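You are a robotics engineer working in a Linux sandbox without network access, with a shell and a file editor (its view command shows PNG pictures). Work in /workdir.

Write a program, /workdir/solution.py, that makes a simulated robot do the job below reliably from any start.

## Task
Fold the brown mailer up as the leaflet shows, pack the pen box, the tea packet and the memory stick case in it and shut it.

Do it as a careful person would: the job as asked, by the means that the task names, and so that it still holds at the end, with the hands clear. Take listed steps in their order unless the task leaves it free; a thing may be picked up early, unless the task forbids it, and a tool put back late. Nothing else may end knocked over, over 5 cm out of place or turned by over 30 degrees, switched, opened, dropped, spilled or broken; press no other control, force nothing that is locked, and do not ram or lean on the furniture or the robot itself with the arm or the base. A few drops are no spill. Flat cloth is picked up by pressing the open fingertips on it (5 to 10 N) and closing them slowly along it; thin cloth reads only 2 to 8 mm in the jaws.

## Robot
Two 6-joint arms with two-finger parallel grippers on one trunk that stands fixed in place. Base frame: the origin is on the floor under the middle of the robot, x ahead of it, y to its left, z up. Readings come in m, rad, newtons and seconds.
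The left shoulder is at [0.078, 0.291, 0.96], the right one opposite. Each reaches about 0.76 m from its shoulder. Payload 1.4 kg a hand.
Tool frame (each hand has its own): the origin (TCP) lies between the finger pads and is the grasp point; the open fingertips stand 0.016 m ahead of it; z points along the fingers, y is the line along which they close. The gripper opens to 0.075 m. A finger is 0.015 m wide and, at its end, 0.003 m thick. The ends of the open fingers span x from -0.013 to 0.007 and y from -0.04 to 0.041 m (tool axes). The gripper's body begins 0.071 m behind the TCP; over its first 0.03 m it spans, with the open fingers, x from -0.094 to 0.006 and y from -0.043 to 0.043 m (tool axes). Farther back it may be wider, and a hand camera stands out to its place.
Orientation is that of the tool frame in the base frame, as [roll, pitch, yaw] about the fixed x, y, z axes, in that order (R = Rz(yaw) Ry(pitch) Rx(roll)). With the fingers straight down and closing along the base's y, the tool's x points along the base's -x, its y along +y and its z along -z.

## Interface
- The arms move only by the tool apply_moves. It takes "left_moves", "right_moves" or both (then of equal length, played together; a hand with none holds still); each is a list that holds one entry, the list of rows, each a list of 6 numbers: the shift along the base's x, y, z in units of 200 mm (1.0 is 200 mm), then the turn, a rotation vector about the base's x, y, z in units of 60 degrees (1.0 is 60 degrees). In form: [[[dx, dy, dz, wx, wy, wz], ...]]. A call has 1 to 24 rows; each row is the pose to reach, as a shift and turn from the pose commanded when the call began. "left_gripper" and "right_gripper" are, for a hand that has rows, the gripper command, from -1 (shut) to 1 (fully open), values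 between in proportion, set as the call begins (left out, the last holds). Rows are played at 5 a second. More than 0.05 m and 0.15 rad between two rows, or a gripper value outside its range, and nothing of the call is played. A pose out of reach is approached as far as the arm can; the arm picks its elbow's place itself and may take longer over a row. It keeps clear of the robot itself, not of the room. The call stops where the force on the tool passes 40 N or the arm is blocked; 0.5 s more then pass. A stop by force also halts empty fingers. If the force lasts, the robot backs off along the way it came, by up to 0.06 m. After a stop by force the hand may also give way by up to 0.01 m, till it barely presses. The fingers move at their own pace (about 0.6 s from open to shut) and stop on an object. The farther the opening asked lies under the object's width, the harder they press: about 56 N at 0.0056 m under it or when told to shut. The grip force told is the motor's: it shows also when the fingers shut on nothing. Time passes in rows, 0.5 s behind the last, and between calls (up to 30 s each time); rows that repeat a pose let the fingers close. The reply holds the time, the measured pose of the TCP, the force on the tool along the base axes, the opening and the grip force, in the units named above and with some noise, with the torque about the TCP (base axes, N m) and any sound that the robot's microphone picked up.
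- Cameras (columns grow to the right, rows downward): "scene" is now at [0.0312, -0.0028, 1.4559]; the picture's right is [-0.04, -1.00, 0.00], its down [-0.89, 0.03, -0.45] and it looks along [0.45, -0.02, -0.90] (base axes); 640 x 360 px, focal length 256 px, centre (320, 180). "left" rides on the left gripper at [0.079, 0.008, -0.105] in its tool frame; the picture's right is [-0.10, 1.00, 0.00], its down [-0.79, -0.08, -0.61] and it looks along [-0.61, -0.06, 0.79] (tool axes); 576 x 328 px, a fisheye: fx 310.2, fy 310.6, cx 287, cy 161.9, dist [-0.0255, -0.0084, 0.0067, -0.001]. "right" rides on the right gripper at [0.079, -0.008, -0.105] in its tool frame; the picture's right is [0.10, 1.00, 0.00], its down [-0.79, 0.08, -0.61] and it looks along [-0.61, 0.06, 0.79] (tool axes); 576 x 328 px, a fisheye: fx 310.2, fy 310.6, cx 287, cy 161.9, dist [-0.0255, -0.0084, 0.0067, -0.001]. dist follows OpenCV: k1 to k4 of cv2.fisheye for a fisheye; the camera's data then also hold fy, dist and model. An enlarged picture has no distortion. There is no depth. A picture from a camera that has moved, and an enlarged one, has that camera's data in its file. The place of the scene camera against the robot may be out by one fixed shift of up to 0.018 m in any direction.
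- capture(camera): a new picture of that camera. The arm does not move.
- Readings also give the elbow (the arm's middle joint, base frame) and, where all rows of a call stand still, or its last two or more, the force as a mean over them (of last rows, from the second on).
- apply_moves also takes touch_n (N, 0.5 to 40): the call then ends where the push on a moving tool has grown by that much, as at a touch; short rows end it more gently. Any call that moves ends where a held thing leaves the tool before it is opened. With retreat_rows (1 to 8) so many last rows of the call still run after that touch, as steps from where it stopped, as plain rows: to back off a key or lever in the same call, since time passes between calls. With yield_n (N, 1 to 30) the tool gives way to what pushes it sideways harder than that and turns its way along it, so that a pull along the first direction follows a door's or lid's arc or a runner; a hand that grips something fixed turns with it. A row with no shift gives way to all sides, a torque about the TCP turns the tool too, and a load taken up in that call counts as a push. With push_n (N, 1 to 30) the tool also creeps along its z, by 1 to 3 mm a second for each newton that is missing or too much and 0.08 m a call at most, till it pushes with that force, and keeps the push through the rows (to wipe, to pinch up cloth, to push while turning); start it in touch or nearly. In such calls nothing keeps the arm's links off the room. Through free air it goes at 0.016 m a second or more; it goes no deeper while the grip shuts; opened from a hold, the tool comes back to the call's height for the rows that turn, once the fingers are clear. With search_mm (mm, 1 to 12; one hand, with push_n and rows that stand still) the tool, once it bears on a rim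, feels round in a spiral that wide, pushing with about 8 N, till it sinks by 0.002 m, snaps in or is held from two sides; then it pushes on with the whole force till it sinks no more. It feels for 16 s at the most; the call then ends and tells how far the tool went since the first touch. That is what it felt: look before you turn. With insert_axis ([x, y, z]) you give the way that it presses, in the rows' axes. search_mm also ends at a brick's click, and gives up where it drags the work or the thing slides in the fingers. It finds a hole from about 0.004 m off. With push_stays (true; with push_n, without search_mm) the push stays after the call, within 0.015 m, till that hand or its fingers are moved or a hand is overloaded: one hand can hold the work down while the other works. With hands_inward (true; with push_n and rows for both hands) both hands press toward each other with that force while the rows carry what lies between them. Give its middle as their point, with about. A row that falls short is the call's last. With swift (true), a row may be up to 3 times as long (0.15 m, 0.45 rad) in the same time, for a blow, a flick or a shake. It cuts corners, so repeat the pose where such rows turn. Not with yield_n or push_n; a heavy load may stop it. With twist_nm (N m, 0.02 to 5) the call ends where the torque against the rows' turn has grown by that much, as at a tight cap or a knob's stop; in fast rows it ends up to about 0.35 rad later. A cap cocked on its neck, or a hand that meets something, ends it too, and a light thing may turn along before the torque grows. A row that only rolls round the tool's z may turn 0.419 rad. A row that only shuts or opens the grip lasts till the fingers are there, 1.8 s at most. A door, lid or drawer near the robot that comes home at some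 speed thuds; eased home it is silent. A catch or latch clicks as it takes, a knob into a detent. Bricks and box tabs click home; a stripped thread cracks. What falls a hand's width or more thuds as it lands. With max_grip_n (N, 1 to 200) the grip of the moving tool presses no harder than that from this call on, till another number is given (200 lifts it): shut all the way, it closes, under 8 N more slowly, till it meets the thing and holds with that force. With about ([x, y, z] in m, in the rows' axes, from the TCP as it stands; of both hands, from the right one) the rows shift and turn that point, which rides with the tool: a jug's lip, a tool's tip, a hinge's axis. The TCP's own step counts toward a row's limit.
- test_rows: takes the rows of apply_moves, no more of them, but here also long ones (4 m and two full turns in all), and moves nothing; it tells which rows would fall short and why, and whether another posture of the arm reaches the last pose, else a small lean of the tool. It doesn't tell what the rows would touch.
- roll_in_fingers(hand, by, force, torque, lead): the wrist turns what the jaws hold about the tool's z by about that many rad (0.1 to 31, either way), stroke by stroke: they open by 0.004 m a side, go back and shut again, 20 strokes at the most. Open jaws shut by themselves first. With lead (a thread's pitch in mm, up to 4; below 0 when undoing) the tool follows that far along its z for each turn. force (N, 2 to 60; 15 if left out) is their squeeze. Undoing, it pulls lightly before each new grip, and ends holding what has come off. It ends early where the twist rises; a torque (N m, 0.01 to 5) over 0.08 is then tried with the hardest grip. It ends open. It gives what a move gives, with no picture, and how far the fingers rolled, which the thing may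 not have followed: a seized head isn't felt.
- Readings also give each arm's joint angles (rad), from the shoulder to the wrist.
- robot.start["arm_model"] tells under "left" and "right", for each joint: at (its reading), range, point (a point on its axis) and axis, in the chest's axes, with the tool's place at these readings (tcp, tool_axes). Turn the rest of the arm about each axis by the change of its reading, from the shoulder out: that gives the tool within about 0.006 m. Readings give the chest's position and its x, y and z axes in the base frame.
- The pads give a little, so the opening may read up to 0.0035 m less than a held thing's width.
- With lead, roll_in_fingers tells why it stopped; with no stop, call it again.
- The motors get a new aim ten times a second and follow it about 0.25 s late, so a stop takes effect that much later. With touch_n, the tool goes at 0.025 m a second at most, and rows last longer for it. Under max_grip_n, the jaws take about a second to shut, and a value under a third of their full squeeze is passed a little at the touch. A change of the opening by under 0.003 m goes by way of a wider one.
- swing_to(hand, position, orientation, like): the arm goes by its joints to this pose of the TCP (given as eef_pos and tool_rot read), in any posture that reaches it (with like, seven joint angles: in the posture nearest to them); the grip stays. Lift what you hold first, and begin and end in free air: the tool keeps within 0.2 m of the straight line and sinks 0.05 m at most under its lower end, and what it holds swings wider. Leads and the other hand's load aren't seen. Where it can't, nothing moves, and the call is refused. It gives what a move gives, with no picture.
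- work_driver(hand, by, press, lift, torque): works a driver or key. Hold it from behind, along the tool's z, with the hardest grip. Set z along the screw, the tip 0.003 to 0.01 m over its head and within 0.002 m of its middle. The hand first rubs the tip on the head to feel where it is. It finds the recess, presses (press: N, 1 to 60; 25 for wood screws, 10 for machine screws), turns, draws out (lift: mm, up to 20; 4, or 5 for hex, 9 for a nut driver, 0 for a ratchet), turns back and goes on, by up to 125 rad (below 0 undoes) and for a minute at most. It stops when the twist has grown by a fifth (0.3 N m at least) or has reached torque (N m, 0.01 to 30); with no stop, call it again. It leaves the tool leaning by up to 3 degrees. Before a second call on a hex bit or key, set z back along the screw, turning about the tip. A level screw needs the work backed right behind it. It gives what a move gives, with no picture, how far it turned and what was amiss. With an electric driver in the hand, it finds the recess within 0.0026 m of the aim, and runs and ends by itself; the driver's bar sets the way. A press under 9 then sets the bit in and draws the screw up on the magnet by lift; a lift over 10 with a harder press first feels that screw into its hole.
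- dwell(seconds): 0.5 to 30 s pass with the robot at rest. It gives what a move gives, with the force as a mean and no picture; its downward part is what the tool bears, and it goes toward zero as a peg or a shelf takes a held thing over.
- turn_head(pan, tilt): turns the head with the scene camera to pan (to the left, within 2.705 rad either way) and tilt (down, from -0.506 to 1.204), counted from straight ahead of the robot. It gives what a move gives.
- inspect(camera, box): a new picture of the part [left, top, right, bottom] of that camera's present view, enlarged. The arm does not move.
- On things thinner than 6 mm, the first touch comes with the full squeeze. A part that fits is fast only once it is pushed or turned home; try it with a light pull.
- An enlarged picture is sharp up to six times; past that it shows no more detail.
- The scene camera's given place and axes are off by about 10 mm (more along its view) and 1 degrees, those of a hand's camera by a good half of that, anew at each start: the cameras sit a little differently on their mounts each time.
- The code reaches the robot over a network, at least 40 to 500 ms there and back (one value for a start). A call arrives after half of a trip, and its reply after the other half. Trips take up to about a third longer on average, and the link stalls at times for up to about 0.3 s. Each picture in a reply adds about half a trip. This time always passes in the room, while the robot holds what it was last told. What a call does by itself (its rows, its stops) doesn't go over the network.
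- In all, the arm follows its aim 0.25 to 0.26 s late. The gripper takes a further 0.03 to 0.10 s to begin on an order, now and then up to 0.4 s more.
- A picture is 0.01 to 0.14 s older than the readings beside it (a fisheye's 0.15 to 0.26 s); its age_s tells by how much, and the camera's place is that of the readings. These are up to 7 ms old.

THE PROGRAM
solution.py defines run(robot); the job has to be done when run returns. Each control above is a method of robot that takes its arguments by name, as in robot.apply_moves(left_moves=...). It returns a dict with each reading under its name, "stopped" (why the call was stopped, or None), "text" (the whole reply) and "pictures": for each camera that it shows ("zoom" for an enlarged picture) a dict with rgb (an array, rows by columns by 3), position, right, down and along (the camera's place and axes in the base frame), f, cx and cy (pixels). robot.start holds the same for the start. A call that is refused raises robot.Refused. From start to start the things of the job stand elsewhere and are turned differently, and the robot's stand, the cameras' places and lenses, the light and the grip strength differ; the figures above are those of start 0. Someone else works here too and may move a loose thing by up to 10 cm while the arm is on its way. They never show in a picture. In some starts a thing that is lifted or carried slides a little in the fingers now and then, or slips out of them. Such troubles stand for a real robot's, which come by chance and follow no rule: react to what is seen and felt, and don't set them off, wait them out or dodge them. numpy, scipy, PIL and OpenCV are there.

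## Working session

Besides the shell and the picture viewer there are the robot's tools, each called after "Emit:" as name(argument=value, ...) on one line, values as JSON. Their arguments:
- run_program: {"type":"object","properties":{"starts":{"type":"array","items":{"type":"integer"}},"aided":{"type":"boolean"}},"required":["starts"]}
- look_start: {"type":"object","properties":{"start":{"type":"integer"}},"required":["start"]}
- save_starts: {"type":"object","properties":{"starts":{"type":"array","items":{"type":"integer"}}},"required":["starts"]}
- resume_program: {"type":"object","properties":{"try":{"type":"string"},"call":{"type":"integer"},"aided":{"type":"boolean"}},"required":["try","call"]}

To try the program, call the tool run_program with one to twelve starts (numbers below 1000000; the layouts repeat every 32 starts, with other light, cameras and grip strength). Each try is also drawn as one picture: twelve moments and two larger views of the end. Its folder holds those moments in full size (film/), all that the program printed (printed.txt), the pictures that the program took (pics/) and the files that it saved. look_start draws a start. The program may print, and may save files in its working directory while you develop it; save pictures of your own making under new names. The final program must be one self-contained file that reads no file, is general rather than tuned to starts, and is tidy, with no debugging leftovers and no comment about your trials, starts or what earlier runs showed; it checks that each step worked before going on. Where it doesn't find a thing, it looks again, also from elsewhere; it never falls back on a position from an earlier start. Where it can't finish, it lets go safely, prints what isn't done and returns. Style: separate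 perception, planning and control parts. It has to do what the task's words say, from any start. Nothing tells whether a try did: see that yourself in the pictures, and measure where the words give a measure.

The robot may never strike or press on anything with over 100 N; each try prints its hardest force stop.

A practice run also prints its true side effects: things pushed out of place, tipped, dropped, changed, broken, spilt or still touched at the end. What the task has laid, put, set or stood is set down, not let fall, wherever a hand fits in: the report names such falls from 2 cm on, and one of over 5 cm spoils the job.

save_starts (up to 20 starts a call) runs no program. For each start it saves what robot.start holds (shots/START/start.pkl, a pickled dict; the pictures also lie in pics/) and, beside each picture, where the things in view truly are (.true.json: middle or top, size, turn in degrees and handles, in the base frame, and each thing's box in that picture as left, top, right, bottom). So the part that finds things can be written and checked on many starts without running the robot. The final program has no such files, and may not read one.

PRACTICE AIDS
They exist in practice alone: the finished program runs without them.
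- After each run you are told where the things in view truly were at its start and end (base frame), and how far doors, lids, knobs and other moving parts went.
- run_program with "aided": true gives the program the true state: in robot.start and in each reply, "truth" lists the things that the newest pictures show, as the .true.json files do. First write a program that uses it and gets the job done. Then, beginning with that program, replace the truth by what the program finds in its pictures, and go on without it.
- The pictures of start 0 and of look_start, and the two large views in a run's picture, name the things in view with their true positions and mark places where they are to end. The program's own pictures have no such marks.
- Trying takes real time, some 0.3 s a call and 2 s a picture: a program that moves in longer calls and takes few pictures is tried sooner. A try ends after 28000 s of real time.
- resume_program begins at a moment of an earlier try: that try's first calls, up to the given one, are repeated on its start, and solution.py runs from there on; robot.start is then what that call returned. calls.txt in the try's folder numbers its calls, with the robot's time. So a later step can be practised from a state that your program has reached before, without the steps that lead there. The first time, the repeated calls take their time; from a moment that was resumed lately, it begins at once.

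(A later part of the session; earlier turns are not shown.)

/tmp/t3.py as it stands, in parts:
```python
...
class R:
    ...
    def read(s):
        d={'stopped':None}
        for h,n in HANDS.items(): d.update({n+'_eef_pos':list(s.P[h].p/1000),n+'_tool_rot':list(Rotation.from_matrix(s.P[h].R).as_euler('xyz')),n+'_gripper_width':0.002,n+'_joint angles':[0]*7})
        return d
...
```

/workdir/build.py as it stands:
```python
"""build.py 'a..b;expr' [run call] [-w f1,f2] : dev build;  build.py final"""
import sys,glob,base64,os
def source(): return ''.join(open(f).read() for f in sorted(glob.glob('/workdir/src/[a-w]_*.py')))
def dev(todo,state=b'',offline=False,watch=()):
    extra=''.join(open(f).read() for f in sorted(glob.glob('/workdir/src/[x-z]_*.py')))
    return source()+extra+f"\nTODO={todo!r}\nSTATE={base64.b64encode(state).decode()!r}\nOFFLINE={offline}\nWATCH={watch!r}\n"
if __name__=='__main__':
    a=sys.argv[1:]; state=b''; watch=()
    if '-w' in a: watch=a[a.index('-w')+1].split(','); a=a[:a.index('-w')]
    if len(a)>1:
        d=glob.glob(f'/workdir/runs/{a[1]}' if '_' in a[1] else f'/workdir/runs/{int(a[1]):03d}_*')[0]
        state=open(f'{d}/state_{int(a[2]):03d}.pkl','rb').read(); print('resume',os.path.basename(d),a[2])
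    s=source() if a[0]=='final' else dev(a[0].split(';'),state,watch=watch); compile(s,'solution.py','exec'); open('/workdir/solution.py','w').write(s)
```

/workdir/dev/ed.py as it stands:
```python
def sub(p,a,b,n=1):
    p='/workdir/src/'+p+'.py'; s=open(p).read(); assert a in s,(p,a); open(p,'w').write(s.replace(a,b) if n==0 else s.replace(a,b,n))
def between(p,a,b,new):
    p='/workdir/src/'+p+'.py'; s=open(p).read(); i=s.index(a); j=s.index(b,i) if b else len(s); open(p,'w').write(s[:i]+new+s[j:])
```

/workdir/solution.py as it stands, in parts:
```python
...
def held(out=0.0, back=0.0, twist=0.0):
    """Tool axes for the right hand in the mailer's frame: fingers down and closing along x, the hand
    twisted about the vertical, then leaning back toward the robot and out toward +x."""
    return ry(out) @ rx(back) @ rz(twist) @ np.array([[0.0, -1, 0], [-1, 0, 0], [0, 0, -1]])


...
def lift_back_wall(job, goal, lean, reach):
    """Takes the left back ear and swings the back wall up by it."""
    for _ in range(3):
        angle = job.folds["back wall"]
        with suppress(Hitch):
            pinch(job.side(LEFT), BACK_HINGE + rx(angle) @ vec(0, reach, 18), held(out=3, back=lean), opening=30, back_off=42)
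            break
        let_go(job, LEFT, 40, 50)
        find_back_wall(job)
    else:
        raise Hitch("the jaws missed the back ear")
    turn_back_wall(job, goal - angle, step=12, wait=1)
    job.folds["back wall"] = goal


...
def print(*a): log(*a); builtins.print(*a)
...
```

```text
truly, at the start (base frame, m): brown mailer middle [0.488, 0.18, 0.741], turned -68.0 degrees; pen box middle [0.373, -0.225, 0.748], turned -89.0 degrees; brown mailer inside top [0.492, 0.182, 0.743], turned -68.0 degrees; tea packet middle [0.525, -0.305, 0.748], turned -114.0 degrees; memory stick case middle [0.64, -0.226, 0.748], turned 53.0 degrees; brown mailer front wall middle [0.406, 0.147, 0.741], turned to 0.0 degrees (shut 90.0, open 0.0); brown mailer right front ear middle [0.451, 0.039, 0.741], turned to -0.0 degrees (shut 90.0, open 0.0); brown mailer left front ear middle [0.363, 0.255, 0.741], turned to -0.0 degrees (shut 90.0, open 0.0); brown mailer right outer wall middle [0.538, 0.059, 0.741], turned to -0.0 degrees (shut 90.0, open 0.0); brown mailer left outer wall middle [0.438, 0.302, 0.741], turned to -0.0 degrees (shut 90.0, open 0.0); brown mailer right wall top middle [0.553, 0.023, 0.741], turned to 0.0 degrees (shut 90.0, open 0.0); brown mailer left wall top middle [0.424, 0.338, 0.741], turned to 0.0 degrees (shut 90.0, open 0.0); brown mailer right inner wall middle [0.567, -0.013, 0.741], turned to 0.0 degrees (shut 90.0, open 0.0); brown mailer back wall middle [0.571, 0.214, 0.741], turned to -0.0 degrees (shut 90.0, open 0.0); brown mailer left inner wall middle [0.409, 0.373, 0.741], turned to 0.0 degrees (shut 90.0, open 0.0); brown mailer right back ear middle [0.614, 0.106, 0.741], turned to 0.0 degrees (shut 90.0, open 0.0)
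truly, at the end (base frame, m): brown mailer middle [0.444, 0.035, 0.741], turned -91.0 degrees; pen box middle [0.434, 0.039, 0.751], turned -90.0 degrees; brown mailer inside top [0.448, 0.035, 0.743], turned -91.0 degrees; tea packet middle [0.432, 0.037, 0.767], turned -91.0 degrees; memory stick case middle [0.477, 0.045, 0.751], turned 89.0 degrees; brown mailer left wall top middle [0.445, 0.128, 0.813], turned to 87.8 degrees (shut 90.0, open 0.0); brown mailer left front ear middle [0.416, 0.128, 0.775], turned to 89.5 degrees (shut 90.0, open 0.0); red t-shirt middle [0.53, 0.628, 0.77]; brown mailer left outer wall middle [0.445, 0.131, 0.777], turned to 89.6 degrees (shut 90.0, open 0.0); brown mailer left inner wall middle [0.445, 0.124, 0.778], turned to 91.6 degrees (shut 90.0, open 0.0); brown mailer left lid wing middle [0.456, 0.12, 0.784], turned to 89.2 degrees (shut 90.0, open 0.0); brown mailer left back ear middle [0.479, 0.127, 0.778], turned to 89.6 degrees (shut 90.0, open 0.0); brown mailer right wall top middle [0.443, -0.057, 0.813], turned to 88.3 degrees (shut 90.0, open 0.0); brown mailer right front ear middle [0.413, -0.057, 0.775], turned to 89.5 degrees (shut 90.0, open 0.0); brown mailer right outer wall middle [0.443, -0.061, 0.777], turned to 89.6 degrees (shut 90.0, open 0.0); brown mailer front wall middle [0.391, 0.036, 0.777], turned to 91.0 degrees (shut 90.0, open 0.0)
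truly, parts that move: brown mailer front wall turns from 90 (shut) to 0 (open) degrees: 0 at the start, -0.1 to 150.7 on the way, 91 at the end; brown mailer right front ear turns from 90 (shut) to 0 (open) degrees: -0 at the start, -42.2 to 172 on the way, 89.5 at the end; brown mailer left front ear turns from 90 (shut) to 0 (open) degrees: -0 at the start, -42.2 to 172 on the way, 89.5 at the end; brown mailer right outer wall turns from 90 (shut) to 0 (open) degrees: -0 at the start, -0 to 90.6 on the way, 89.6 at the end; brown mailer left outer wall turns from 90 (shut) to 0 (open) degrees: -0 at the start, -0 to 90.5 on the way, 89.6 at the end; brown mailer right wall top turns from 90 (shut) to 0 (open) degrees: 0 at the start, -0.2 to 95.8 on the way, 88.3 at the end; brown mailer left wall top turns from 90 (shut) to 0 (open) degrees: 0 at the start, 0 to 89.2 on the way, 87.8 at the end; brown mailer right inner wall turns from 90 (shut) to 0 (open) degrees: 0 at the start, 0 to 110.8 on the way, 91.1 at the end

start 58: the program ran to its end; ended at 796 s after 344 calls; force stops 1, the hardest at 40 N; side effects: none; picture: runs/086_start58/film.png
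truly, at the start (base frame, m): brown mailer middle [0.363, 0.143, 0.741], turned -106.0 degrees; pen box middle [0.316, -0.247, 0.748], turned -87.0 degrees; brown mailer inside top [0.367, 0.142, 0.743], turned -106.0 degrees; tea packet middle [0.435, -0.287, 0.748], turned -158.0 degrees; memory stick case middle [0.573, -0.222, 0.748], turned -63.0 degrees; brown mailer right front ear middle [0.246, 0.055, 0.741], turned to -0.0 degrees (shut 90.0, open 0.0); brown mailer front wall middle [0.277, 0.168, 0.741], turned to 0.0 degrees (shut 90.0, open 0.0); brown mailer right outer wall middle [0.327, 0.017, 0.741], turned to -0.0 degrees (shut 90.0, open 0.0); brown mailer right wall top middle [0.316, -0.021, 0.741], turned to 0.0 degrees (shut 90.0, open 0.0); brown mailer right inner wall middle [0.305, -0.057, 0.741], turned to 0.0 degrees (shut 90.0, open 0.0); brown mailer right back ear middle [0.415, 0.007, 0.741], turned to 0.0 degrees (shut 90.0, open 0.0); brown mailer left front ear middle [0.31, 0.279, 0.741], turned to -0.0 degrees (shut 90.0, open 0.0); brown mailer back wall middle [0.449, 0.118, 0.741], turned to -0.0 degrees (shut 90.0, open 0.0); brown mailer left outer wall middle [0.399, 0.269, 0.741], turned to -0.0 degrees (shut 90.0, open 0.0); brown mailer left back ear middle [0.479, 0.231, 0.741], turned to 0.0 degrees (shut 90.0, open 0.0); brown mailer left wall top middle [0.41, 0.307, 0.741], turned to 0.0 degrees (shut 90.0, open 0.0)
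truly, at the end (base frame, m): brown mailer middle [0.429, 0.033, 0.741], turned -90.0 degrees; pen box middle [0.419, 0.037, 0.751], turned -91.0 degrees; brown mailer inside top [0.433, 0.033, 0.743], turned -90.0 degrees; tea packet middle [0.42, 0.051, 0.767], turned -93.0 degrees; memory stick case middle [0.42, 0.041, 0.783], turned -93.0 degrees; red t-shirt middle [0.48, 0.628, 0.77]; brown mailer left wall top middle [0.428, 0.126, 0.813], turned to 84.9 degrees (shut 90.0, open 0.0); brown mailer left front ear middle [0.398, 0.125, 0.776], turned to 89.5 degrees (shut 90.0, open 0.0); brown mailer left outer wall middle [0.428, 0.129, 0.777], turned to 89.6 degrees (shut 90.0, open 0.0); brown mailer left inner wall middle [0.428, 0.122, 0.778], turned to 94.5 degrees (shut 90.0, open 0.0); brown mailer left lid wing middle [0.438, 0.118, 0.786], turned to 89.1 degrees (shut 90.0, open 0.0); brown mailer left back ear middle [0.462, 0.126, 0.778], turned to 89.4 degrees (shut 90.0, open 0.0); brown mailer right wall top middle [0.429, -0.06, 0.813], turned to 89.6 degrees (shut 90.0, open 0.0); brown mailer right front ear middle [0.398, -0.06, 0.776], turned to 89.5 degrees (shut 90.0, open 0.0); brown mailer right outer wall middle [0.429, -0.063, 0.777], turned to 89.6 degrees (shut 90.0, open 0.0); brown mailer right inner wall middle [0.429, -0.056, 0.778], turned to 89.8 degrees (shut 90.0, open 0.0)
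truly, parts that move: brown mailer right front ear turns from 90 (shut) to 0 (open) degrees: -0 at the start, -43 to 172 on the way, 89.5 at the end; brown mailer front wall turns from 90 (shut) to 0 (open) degrees: 0 at the start, 0 to 150.9 on the way, 88.4 at the end; brown mailer right outer wall turns from 90 (shut) to 0 (open) degrees: -0 at the start, -0 to 90.5 on the way, 89.6 at the end; brown mailer right wall top turns from 90 (shut) to 0 (open) degrees: 0 at the start, -0.2 to 92.8 on the way, 89.6 at the end; brown mailer right inner wall turns from 90 (shut) to 0 (open) degrees: 0 at the start, 0 to 110.6 on the way, 89.8 at the end; brown mailer right back ear turns from 90 (shut) to 0 (open) degrees: 0 at the start, 0 to 169.2 on the way, 89.5 at the end; brown mailer left front ear turns from 90 (shut) to 0 (open) degrees: -0 at the start, -43 to 172 on the way, 89.5 at the end; brown mailer back wall turns from 90 (shut) to 0 (open) degrees: -0 at the start, -0.5 to 88.5 on the way, 83.7 at the end

start 61: the program ran to its end; ended at 701 s after 330 calls; force stops 0; side effects: none; picture: runs/086_start61/film.png
truly, at the start (base frame, m): brown mailer middle [0.448, 0.111, 0.741], turned -100.0 degrees; pen box middle [0.336, -0.317, 0.748], turned -100.0 degrees; brown mailer inside top [0.452, 0.11, 0.743], turned -100.0 degrees; tea packet middle [0.444, -0.365, 0.748], turned -54.0 degrees; memory stick case middle [0.576, -0.372, 0.748], turned 43.0 degrees; brown mailer right front ear middle [0.341, 0.011, 0.741], turned to -0.0 degrees (shut 90.0, open 0.0); brown mailer front wall middle [0.36, 0.126, 0.741], turned to 0.0 degrees (shut 90.0, open 0.0); brown mailer right outer wall middle [0.425, -0.018, 0.741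], turned to -0.0 degrees (shut 90.0, open 0.0); brown mailer right wall top middle [0.419, -0.057, 0.741], turned to 0.0 degrees (shut 90.0, open 0.0); brown mailer right inner wall middle [0.412, -0.094, 0.741], turned to 0.0 degrees (shut 90.0, open 0.0); brown mailer left front ear middle [0.381, 0.241, 0.741], turned to -0.0 degrees (shut 90.0, open 0.0); brown mailer right back ear middle [0.515, -0.019, 0.741], turned to 0.0 degrees (shut 90.0, open 0.0); brown mailer back wall middle [0.536, 0.096, 0.741], turned to -0.0 degrees (shut 90.0, open 0.0); brown mailer left outer wall middle [0.47, 0.241, 0.741], turned to -0.0 degrees (shut 90.0, open 0.0); brown mailer left wall top middle [0.477, 0.279, 0.741], turned to 0.0 degrees (shut 90.0, open 0.0); brown mailer left back ear middle [0.554, 0.211, 0.741], turned to 0.0 degrees (shut 90.0, open 0.0)
truly, at the end (base frame, m): brown mailer middle [0.446, 0.03, 0.741], turned -97.0 degrees; pen box middle [0.437, 0.037, 0.751], turned -99.0 degrees; brown mailer inside top [0.45, 0.029, 0.743], turned -97.0 degrees; tea packet middle [0.434, 0.047, 0.767], turned 82.0 degrees; memory stick case middle [0.479, 0.028, 0.751], turned 83.0 degrees; red t-shirt middle [0.53, 0.578, 0.77]; brown mailer left front ear middle [0.428, 0.125, 0.775], turned to 89.5 degrees (shut 90.0, open 0.0); brown mailer left wall top middle [0.457, 0.122, 0.813], turned to 84.0 degrees (shut 90.0, open 0.0); brown mailer left outer wall middle [0.457, 0.125, 0.777], turned to 89.6 degrees (shut 90.0, open 0.0); brown mailer left inner wall middle [0.457, 0.118, 0.778], turned to 95.4 degrees (shut 90.0, open 0.0); brown mailer left lid wing middle [0.467, 0.113, 0.786], turned to 89.1 degrees (shut 90.0, open 0.0); brown mailer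 left back ear middle [0.491, 0.118, 0.778], turned to 89.9 degrees (shut 90.0, open 0.0); brown mailer right wall top middle [0.435, -0.062, 0.813], turned to 83.9 degrees (shut 90.0, open 0.0); brown mailer right front ear middle [0.406, -0.059, 0.775], turned to 89.5 degrees (shut 90.0, open 0.0); brown mailer right outer wall middle [0.435, -0.065, 0.777], turned to 89.6 degrees (shut 90.0, open 0.0); brown mailer front wall middle [0.393, 0.036, 0.777], turned to 90.8 degrees (shut 90.0, open 0.0)
truly, parts that move: brown mailer right front ear turns from 90 (shut) to 0 (open) degrees: -0 at the start, -76 to 172 on the way, 89.5 at the end; brown mailer front wall turns from 90 (shut) to 0 (open) degrees: 0 at the start, -0.1 to 160.8 on the way, 90.8 at the end; brown mailer right outer wall turns from 90 (shut) to 0 (open) degrees: -0 at the start, -0 to 90.5 on the way, 89.6 at the end; brown mailer right wall top turns from 90 (shut) to 0 (open) degrees: 0 at the start, -0.2 to 99.3 on the way, 83.9 at the end; brown mailer right inner wall turns from 90 (shut) to 0 (open) degrees: 0 at the start, 0 to 109.6 on the way, 95.5 at the end; brown mailer left front ear turns from 90 (shut) to 0 (open) degrees: -0 at the start, -76 to 172 on the way, 89.5 at the end; brown mailer right back ear turns from 90 (shut) to 0 (open) degrees: 0 at the start, 0 to 163.5 on the way, 89.9 at the end; brown mailer back wall turns from 90 (shut) to 0 (open) degrees: -0 at the start, -0.2 to 89.4 on the way, 82.8 at the end

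start 63: the program ran to its end; ended at 881 s after 391 calls; force stops 1, the hardest at 40 N; side effects: none; picture: runs/086_start63/film.png
truly, at the start (base frame, m): brown mailer middle [0.388, 0.276, 0.741], turned -99.0 degrees; pen box middle [0.354, -0.153, 0.748], turned 30.0 degrees; brown mailer inside top [0.392, 0.275, 0.743], turned -99.0 degrees; tea packet middle [0.603, -0.153, 0.748], turned 172.0 degrees; memory stick case middle [0.564, -0.032, 0.748], turned -86.0 degrees; brown mailer front wall middle [0.3, 0.29, 0.741], turned to 0.0 degrees (shut 90.0, open 0.0); brown mailer right front ear middle [0.283, 0.174, 0.741], turned to -0.0 degrees (shut 90.0, open 0.0); brown mailer right outer wall middle [0.368, 0.146, 0.741], turned to -0.0 degrees (shut 90.0, open 0.0); brown mailer right wall top middle [0.362, 0.108, 0.741], turned to 0.0 degrees (shut 90.0, open 0.0); brown mailer back wall middle [0.476, 0.262, 0.741], turned to -0.0 degrees (shut 90.0, open 0.0); brown mailer right back ear middle [0.457, 0.147, 0.741], turned to 0.0 degrees (shut 90.0, open 0.0); brown mailer right inner wall middle [0.356, 0.07, 0.741], turned to 0.0 degrees (shut 90.0, open 0.0); brown mailer left front ear middle [0.318, 0.404, 0.741], turned to -0.0 degrees (shut 90.0, open 0.0); brown mailer left outer wall middle [0.408, 0.406, 0.741], turned to -0.0 degrees (shut 90.0, open 0.0); brown mailer left back ear middle [0.493, 0.378, 0.741], turned to 0.0 degrees (shut 90.0, open 0.0); brown mailer left wall top middle [0.414, 0.444, 0.741], turned to 0.0 degrees (shut 90.0, open 0.0)
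truly, at the end (base frame, m): brown mailer middle [0.437, 0.035, 0.741], turned -93.0 degrees; pen box middle [0.43, 0.042, 0.751], turned 82.0 degrees; brown mailer inside top [0.441, 0.034, 0.743], turned -93.0 degrees; tea packet middle [0.431, 0.047, 0.767], turned -96.0 degrees; memory stick case middle [0.437, 0.04, 0.783], turned -88.0 degrees; brown mailer left front ear middle [0.412, 0.129, 0.775], turned to 89.5 degrees (shut 90.0, open 0.0); brown mailer left wall top middle [0.442, 0.127, 0.813], turned to 82.3 degrees (shut 90.0, open 0.0); brown mailer left outer wall middle [0.442, 0.13, 0.777], turned to 89.6 degrees (shut 90.0, open 0.0); brown mailer left inner wall middle [0.442, 0.123, 0.778], turned to 97.1 degrees (shut 90.0, open 0.0); brown mailer left lid wing middle [0.452, 0.119, 0.786], turned to 89.1 degrees (shut 90.0, open 0.0); brown mailer left back ear middle [0.476, 0.125, 0.778], turned to 89.5 degrees (shut 90.0, open 0.0); brown mailer right wall top middle [0.431, -0.058, 0.813], turned to 84.9 degrees (shut 90.0, open 0.0); brown mailer right front ear middle [0.402, -0.056, 0.775], turned to 89.5 degrees (shut 90.0, open 0.0); brown mailer front wall middle [0.383, 0.038, 0.777], turned to 90.4 degrees (shut 90.0, open 0.0); brown mailer tuck flap middle [0.39, 0.037, 0.78], turned to 82.0 degrees (shut 90.0, open 0.0); brown mailer right outer wall middle [0.431, -0.061, 0.777], turned to 89.6 degrees (shut 90.0, open 0.0)
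truly, parts that move: brown mailer front wall turns from 90 (shut) to 0 (open) degrees: 0 at the start, 0 to 160.8 on the way, 90.4 at the end; brown mailer right front ear turns from 90 (shut) to 0 (open) degrees: -0 at the start, -75.8 to 172 on the way, 89.5 at the end; brown mailer right outer wall turns from 90 (shut) to 0 (open) degrees: -0 at the start, -0 to 90.5 on the way, 89.6 at the end; brown mailer right wall top turns from 90 (shut) to 0 (open) degrees: 0 at the start, -0.1 to 93.9 on the way, 84.9 at the end; brown mailer back wall turns from 90 (shut) to 0 (open) degrees: -0 at the start, -0 to 87.5 on the way, 82.9 at the end; brown mailer right back ear turns from 90 (shut) to 0 (open) degrees: 0 at the start, 0 to 164.1 on the way, 89.8 at the end; brown mailer right inner wall turns from 90 (shut) to 0 (open) degrees: 0 at the start, -0.2 to 108.1 on the way, 94.5 at the end; brown mailer left front ear turns from 90 (shut) to 0 (open) degrees: -0 at the start, -75.8 to 172 on the way, 89.5 at the end
```

```bash
cd /workdir; for d in runs/086_start*; do echo ${d#runs/086_} $(stat -c %y $d/solution.py | cut -c12-19) $(stat -c %y $d/log.txt | cut -c12-19) $(tail -1 $d/log.txt | grep -oE ' (lid|tuck|Lw|Rw)=[-0-9]*| [ptm]\[[^]]*\]' | tr -d '\n'); done; echo; tail -n 14 runs/086_start36/moves.txt | head -9 | cut -c1-150; grep -E 'place_blank done|make_room done' runs/086_start36/log.txt | cut -c1-100; echo; sed -n '/== fold_right_side/,$p' runs/086_start43/moves.txt | grep -v withdraw | cut -c1-140 | head -30
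```

```text
start33 04:26:36 04:52:18 Lw=89 Rw=89 lid=95 tuck=84 p[-8 -3 11] t[ -7 -11 27] m[-18 -16 43]
start36 04:28:11 05:00:05 Rw=0 lid=-2 Lw=0 tuck=-1 p[333 -23 8] t[244 98 8] m[199 218 8]
start39 04:28:13 05:04:18 Lw=89 lid=98 Rw=89 tuck=81 p[-1 -8 11] t[ 3 -8 27] m[ 1 10 43]
start43 04:26:37 04:44:29 Rw=0 lid=-1 Lw=0 tuck=-0 p[314 -64 8] t[278 97 8] m[207 171 8]
start44 04:28:10 04:51:12 Lw=89 lid=96 tuck=83 Rw=89 p[-5 -4 11] t[-11 -11 27] m[-10 2 43]
start46 04:28:13 04:59:16 Rw=89 Lw=89 lid=98 tuck=82 p[-5 -8 11] t[ 3 -13 27] m[-7 33 11]
start51 04:23:56 04:38:41 Rw=0 Lw=0 lid=-0 p[ 371 -126 8] t[ 222 -193 8] m[346 52 8]
start53 04:24:07 04:52:29 Lw=89 Rw=89 lid=98 tuck=80 p[ -6 -11 11] t[-12 -14 27] m[-6 32 11]
start55 04:23:58 04:48:39 Lw=89 Rw=89 lid=98 tuck=81 p[ -4 -10 11] t[ -2 -12 27] m[-11 33 11]
start58 04:24:04 04:48:36 Lw=89 Rw=89 lid=96 tuck=82 p[ -4 -10 11] t[-18 -9 27] m[-8 -9 43]
start61 04:26:32 04:48:13 Rw=89 lid=97 Lw=89 tuck=82 p[ -6 -10 11] t[-15 -14 27] m[-2 33 11]
start63 04:26:31 05:00:39 Lw=89 Rw=89 lid=97 tuck=82 p[-7 -7 11] t[-12 -7 27] m[-5 0 43]

224 rest:6 r[ 481 -112  174] F[ 0.3 -0.2  0. ] w26.3 R2  @383,54,-90
225 let_go:3 l[93 41 53] F[-0.7  3.1 -3.7] w2.2 R2  @383,53,-90
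226 let_go:4 l[94 41 51] F[-0.4  1.8 -2.4] w29.9 R1 BW=83 Lfe=93 lid=-2 @383,53,-90 T5
227 let_go:5 l[ 99 -11  77] F[ 0.7 -3.6  3.1] w29.9 R3  @380,53,-88 T6
228 rest:6 l[ 376 -124  174] F[ 0.2 -0.1  0.3] w29.9 R1  @396,55,-92 T53
229 look q0.52 Row 91/90 BW 94/? e66,-11,-1.8  @396,55,-92 T53
230 look q0.61 Row 92/90 BW 92/? e65,-11,-1.3  @396,55,-92 T53
  HITCH 230 the mailer does not look as it should
Stopped: the mailer does not look as it should. Not done: fold right side, fold left side, pack, bend tuck, bend wings, shut
== make_room done 35 t56  @413,323,-95
== place_blank done 67 t123  @395,47,-88

== fold_right_side 152
153 pin:3 r[30 -5 23] F[ 0.1  0.3 -0.8] w0.0 R1  @393,48,-89
154 pin:4 r[32 -6 14] F[-3.1  3.1 -9.2] w0.0 R9 FW=92 @393,48,-89
155 pin:5 r[ 34 -13   8] F[  0.7   0.1 -17.6] w0.0 R20  @393,48,-89
156 lift_back_wall:5 l[94 94 22] F[-0.3  0.1 -1. ] w30.5 R3  @393,48,-89
157 lift_back_wall:5 l[90 95 23] F[ 0.4  0.  -1. ] w2.0 R1 Lbe=88 @393,49,-88
158 turn_back_wall:2 l[87 65 62] F[-1.7  9.  -8.9] w1.8 R17 BW=45 @394,49,-89
159 turn_back_wall:2 l[86 95 37] F[ 1.1 -2.2  1.4] w1.8 R3 BW=8 @394,49,-89
160 let_go:3 l[86 95 37] F[ 0.1 -0.1 -0. ] w1.8 R1  @394,49,-89
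161 let_go:4 l[86 96 37] F[ 0.1 -0.1  0. ] w29.7 R1 BW=11 @394,49,-89
162 let_go:5 l[89 80 66] F[ 0.2 -0.7  1.2] w29.7 R2  @394,49,-89
163 rest:6 l[ 381 -119  176] F[ 0.5  0.  -1.3] w29.7 R3  @394,49,-89
164 look q0.99 BW 12/11 e-5,2,0.3  @394,49,-89
165 lift_back_wall:5 l[93 97 34] F[-0.4 -0.3 -1.8] w29.7 R5  @394,49,-89
166 lift_back_wall:5 l[89 96 32] F[ 0.4 -0.1 -1.2] w2.3 R3  @394,50,-88
167 turn_back_wall:2 l[84 48 72] F[-1.2  8.2 -8.3] w1.9 R14 Row=44 BW=72 Lbe=90 @400,48,-92
168 turn_back_wall:2 l[85 95 48] F[ 1.  -2.5  0.7] w1.9 R2 BW=21 Lbe=89 @397,50,-90
169 let_go:3 l[84 95 49] F[ 0.1  0.  -0.2] w1.9 R3  @396,50,-90
170 let_go:4 l[85 95 49] F[ 0.   0.  -0.3] w30.1 R1  @396,50,-90
171 let_go:5 l[88 81 79] F[ 0.1 -0.2  0.6] w30.1 R2  @396,50,-90
172 rest:6 l[ 382 -120  173] F[0.  0.1 0.8] w30.1 R1  @396,50,-90
173 look q0.92 BW 23/21 e-5,2,0.6  @396,50,-90
174 lift_back_wall:5 l[ 70 139  78] F[ 2.4 -6.2 -9.5] w30.0 R8 BW=5 Lbe=115 @396,50,-89
175 lift_back_wall:5 l[ 79 128  27] F[ 3.2 -6.7  4. ] w29.8 R9 BW=8 Lbe=95 @391,50,-87
176 lift_back_wall:5 l[ 74 147  23] F[  4.  -10.2   4.5] w45.9 R10 BW=4 Lw=-1 @391,50,-87
  !! 177 lift_back_wall:5 stopped in row 3 (left hand): the force on the tool passed its limit at 40 N (the readings are from after the stop
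  !! 178 lift_back_wall:5 stopped in row 3 (left hand): the force on the tool passed its limit at 40 N (the readings are from after the stop
  HITCH 178 stopped in row 3 (left hand): the force on the tool passed its limit at 40 N (the readings are from after the 
178 lift_back_wall:5 l[ 76 144  15] F[-0.  0.  0.] w45.9 R3 Row=43 BW=1 @393,51,-88
179 let_go:3 l[ 77 141   8] F[0.1 0.3 1.5] w46.1 R7 BW=2 @393,51,-88
```

```bash
cd /workdir; grep matched runs/086_start51/log.txt; sed -n '/== fold_right_side/,$p' runs/086_start51/moves.txt | grep -E 'pin:5|lift_back|turn_back|look|hold_back' | cut -c1-120 | head -18; for s in 39 53 55 58 63; do grep -h '!!.*stopped' runs/086_start$s/log.txt | cut -c1-60; done; for s in 33 39 44 46 53 55 58 61 63; do echo $s $(sed -n '/== fold_right_side/,/== fold_left/p' runs/086_start$s/moves.txt | grep -E 'turn_back' | head -1 | cut -c22-100) / $(grep -E 'look.*BW' runs/086_start$s/log.txt | head -3 | grep -o 'BW [0-9]*/[0-9?]*' | tr '\n' ' '); done; grep -h thud runs/086_start*/log.txt | cut -c1-80
```

```text
matched [-5.2 -3.4] [0. 0.]
matched [-2.2  4. ] [1.6 0.1]
173 pin:5 r[ 38 -11   2] F[  0.1  -0.2 -18.1] w0.0 R21  @398,52,-84
174 lift_back_wall:5 l[94 96 24] F[-0.5 -0.  -1.5] w30.4 R1  @398,52,-84
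175 lift_back_wall:5 l[95 95 22] F[-0.7 -0.  -1.1] w2.1 R1 Lbe=87 @398,52,-84
176 turn_back_wall:2 l[110  44  21] F[-1.1 -1.2  5.5] w2.3 R5 Row=43 BW=51 Lbe=83 @384,57,-75
177 turn_back_wall:2 l[109  65  24] F[-2.4  2.6 -1.2] w2.3 R6 BW=18 Lbe=88 @387,56,-77
182 look q0.99 BW 19/18 e-2,4,0.1  @387,56,-77
183 lift_back_wall:5 l[95 92 37] F[-0.6 -0.1 -1.4] w29.9 R1  @387,56,-77
184 lift_back_wall:5 l[95 92 36] F[-0.6 -0.2 -1.1] w2.2 R3  @387,56,-77
185 turn_back_wall:2 l[104  26  25] F[ 0.1 -2.5  7.9] w2.1 R4 BW=75 Lbe=74 @371,60,-68
186 turn_back_wall:2 l[101  73  37] F[-1.2  0.4  0.8] w2.0 R7 BW=32 Lbe=87 @383,58,-75
191 look q0.95 BW 32/30 e-2,4,0.6  @383,58,-75
192 lift_back_wall:5 l[94 87 44] F[-0.4 -0.4 -1. ] w29.8 R2  @383,58,-75
193 lift_back_wall:5 l[94 86 43] F[-0.3 -0.4 -0.8] w2.0 R1  @384,58,-75
194 turn_back_wall:2 l[104  21  29] F[ 0.2 -1.6  7.8] w2.2 R4 BW=78 Lbe=73 @367,61,-66
  !! 195 hold_back_wall_up:12 left hand out of reach: row 10 (row 10: the arm would meet the robot's body; short by 0.00
  !! 196 hold_back_wall_up:12 left hand out of reach: row 1 (row 1: the arm would meet the robot's body; short by 0.009 
  !! 197 hold_back_wall_up:12 left hand out of reach: row 1 (row 1: the arm would meet the robot's body; short by 0.009 
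  !! 198 hold_back_wall_up:12 left hand out of reach: row 1 (row 1: the arm would meet the robot's body; short by 0.009 
  !! 246 roll:38 stopped in row 1 (left hand): the force on 
  !! 38 slide:18 stopped in row 18 (right hand): the force o
  !! 26 slide:18 stopped in row 15 (right hand): the force o
  !! 263 take:18 stopped in row 3 (right hand): the held thi
  !! 203 roll:38 stopped in row 1 (right hand): the force on
  !! 295 straddle:6 stopped in row 7 (right hand): the force
33 l[95 61 49] F[-1. 2.4 -2.5] w2.0 R7 BW=57 @382,49,-91 / BW 23/21 BW 37/33 BW 83/83
39 l[96 60 41] F[ 0.1 -2.8 3.1] w2.0 R6 BW=61 Lbe=88 @383,54,-88 / BW 26/23 BW 34/31 BW 84/83
44 l[95 59 48] F[-1.1 4. -3.6] w2.0 R5 BW=58 @387,49,-91 / BW 24/22 BW 36/33 BW 84/84
46 l[89 67 57] F[-0.2 2.1 -3.2] w2.6 R6 BW=50 @382,45,-94 / BW 16/15 BW 33/30 BW 84/84
53 l[92 60 49] F[-0.7 4. -3.3] w2.2 R2 BW=57 @399,49,-90 / BW 23/22 BW 36/33 BW 85/85
55 l[96 60 50] F[-1.7 5. -4.7] w2.2 R8 BW=56 @385,47,-87 / BW 20/20 BW 36/34 BW 85/85
58 l[97 61 43] F[-0.5 -2.1 2. ] w2.2 R4 BW=57 @387,47,-89 / BW 23/22 BW 36/33 BW 84/84
61 l[90 63 56] F[-1. 6.1 -5.8] w2.3 R10 BW=56 Lbe=90 @399,49,-93 / BW 22/21 BW 37/34 BW 79/79
63 l[93 60 48] F[-0.5 2.5 -2. ] w2.0 R7 BW=59 @382,52,-91 / BW 25/23 BW 36/34 BW 85/84
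```

View /workdir/runs/086_start36/film.png

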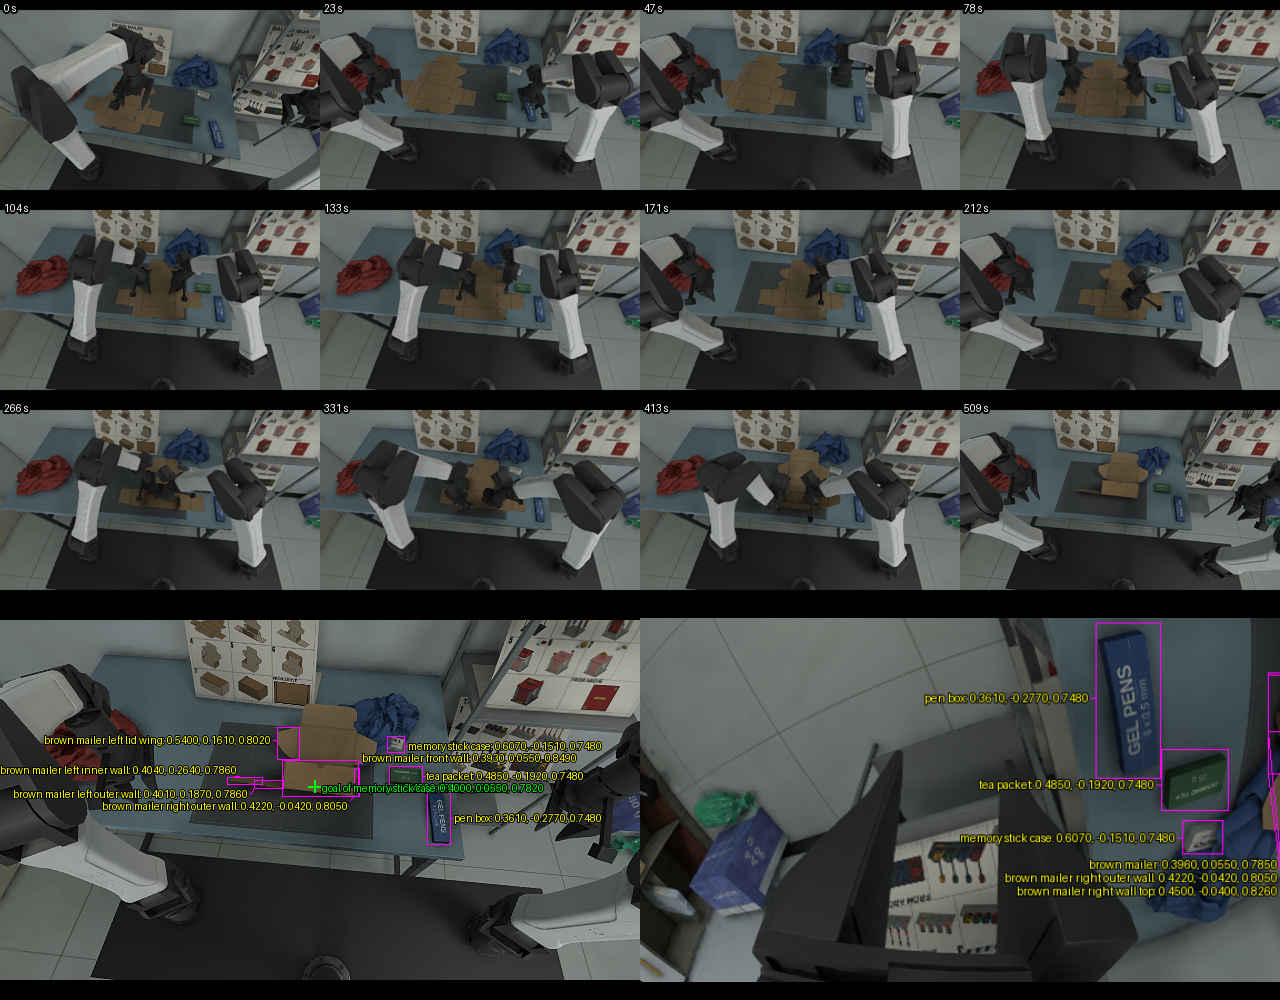

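```bash
cd /workdir; python3 - <<'E'
exec(open('dev/ed.py').read())
sub('m_steps','held(out=3, back=lean), opening=30, back_off=42)','held(out=3, back=lean), opening=30, back_off=62)')
E
python3 build.py final && timeout 20 python3 /tmp/t3.py | tail -2; python3 - <<'E'
import re,ast,builtins
s=open('/workdir/solution.py').read(); ns={}; exec(s,ns); t=ast.parse(s)
stored={n.id for n in ast.walk(t) if isinstance(n,ast.Name) and not isinstance(n.ctx,ast.Load)}|{a.arg for a in ast.walk(t) if isinstance(a,ast.arg)}|{n.name for n in ast.walk(t) if isinstance(n,(ast.FunctionDef,ast.ExceptHandler))}
print('undefined',{n.id for n in ast.walk(t) if isinstance(n,ast.Name)}-stored-set(ns)-set(dir(builtins)))
print('unused',[k for k in ns if not k.startswith('__') and len(re.findall(r'\b'+k+r'\b',s))<2])
print('leftovers',re.findall(r'truth|pickle|open\(|log\(.{0,20}|print\(.{0,20}',s),len(s.split('\n')))
E
```

```text
the right wall's tabs did not click home 117
ok
undefined set()
unused ['run']
leftovers ['print(pose, length, width,', 'log(self.rgb + 4)', 'log(self.rgb.mean(2) + 1', 'log(view.rgb[..., 0] + 1', 'print(on_table(0, 0, yaw),', 'print(pose, thing.length +', 'print(stand @ Pose(vec(*ce', 'print(pose, THINGS[name].l', 'print(place, *THINGS[other', 'print(pose, thing.length +', 'print(place, *THINGS[other', 'print(on_table(0, 0, yaw),', 'print(f"Stopped: {failure}'] 1811
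```

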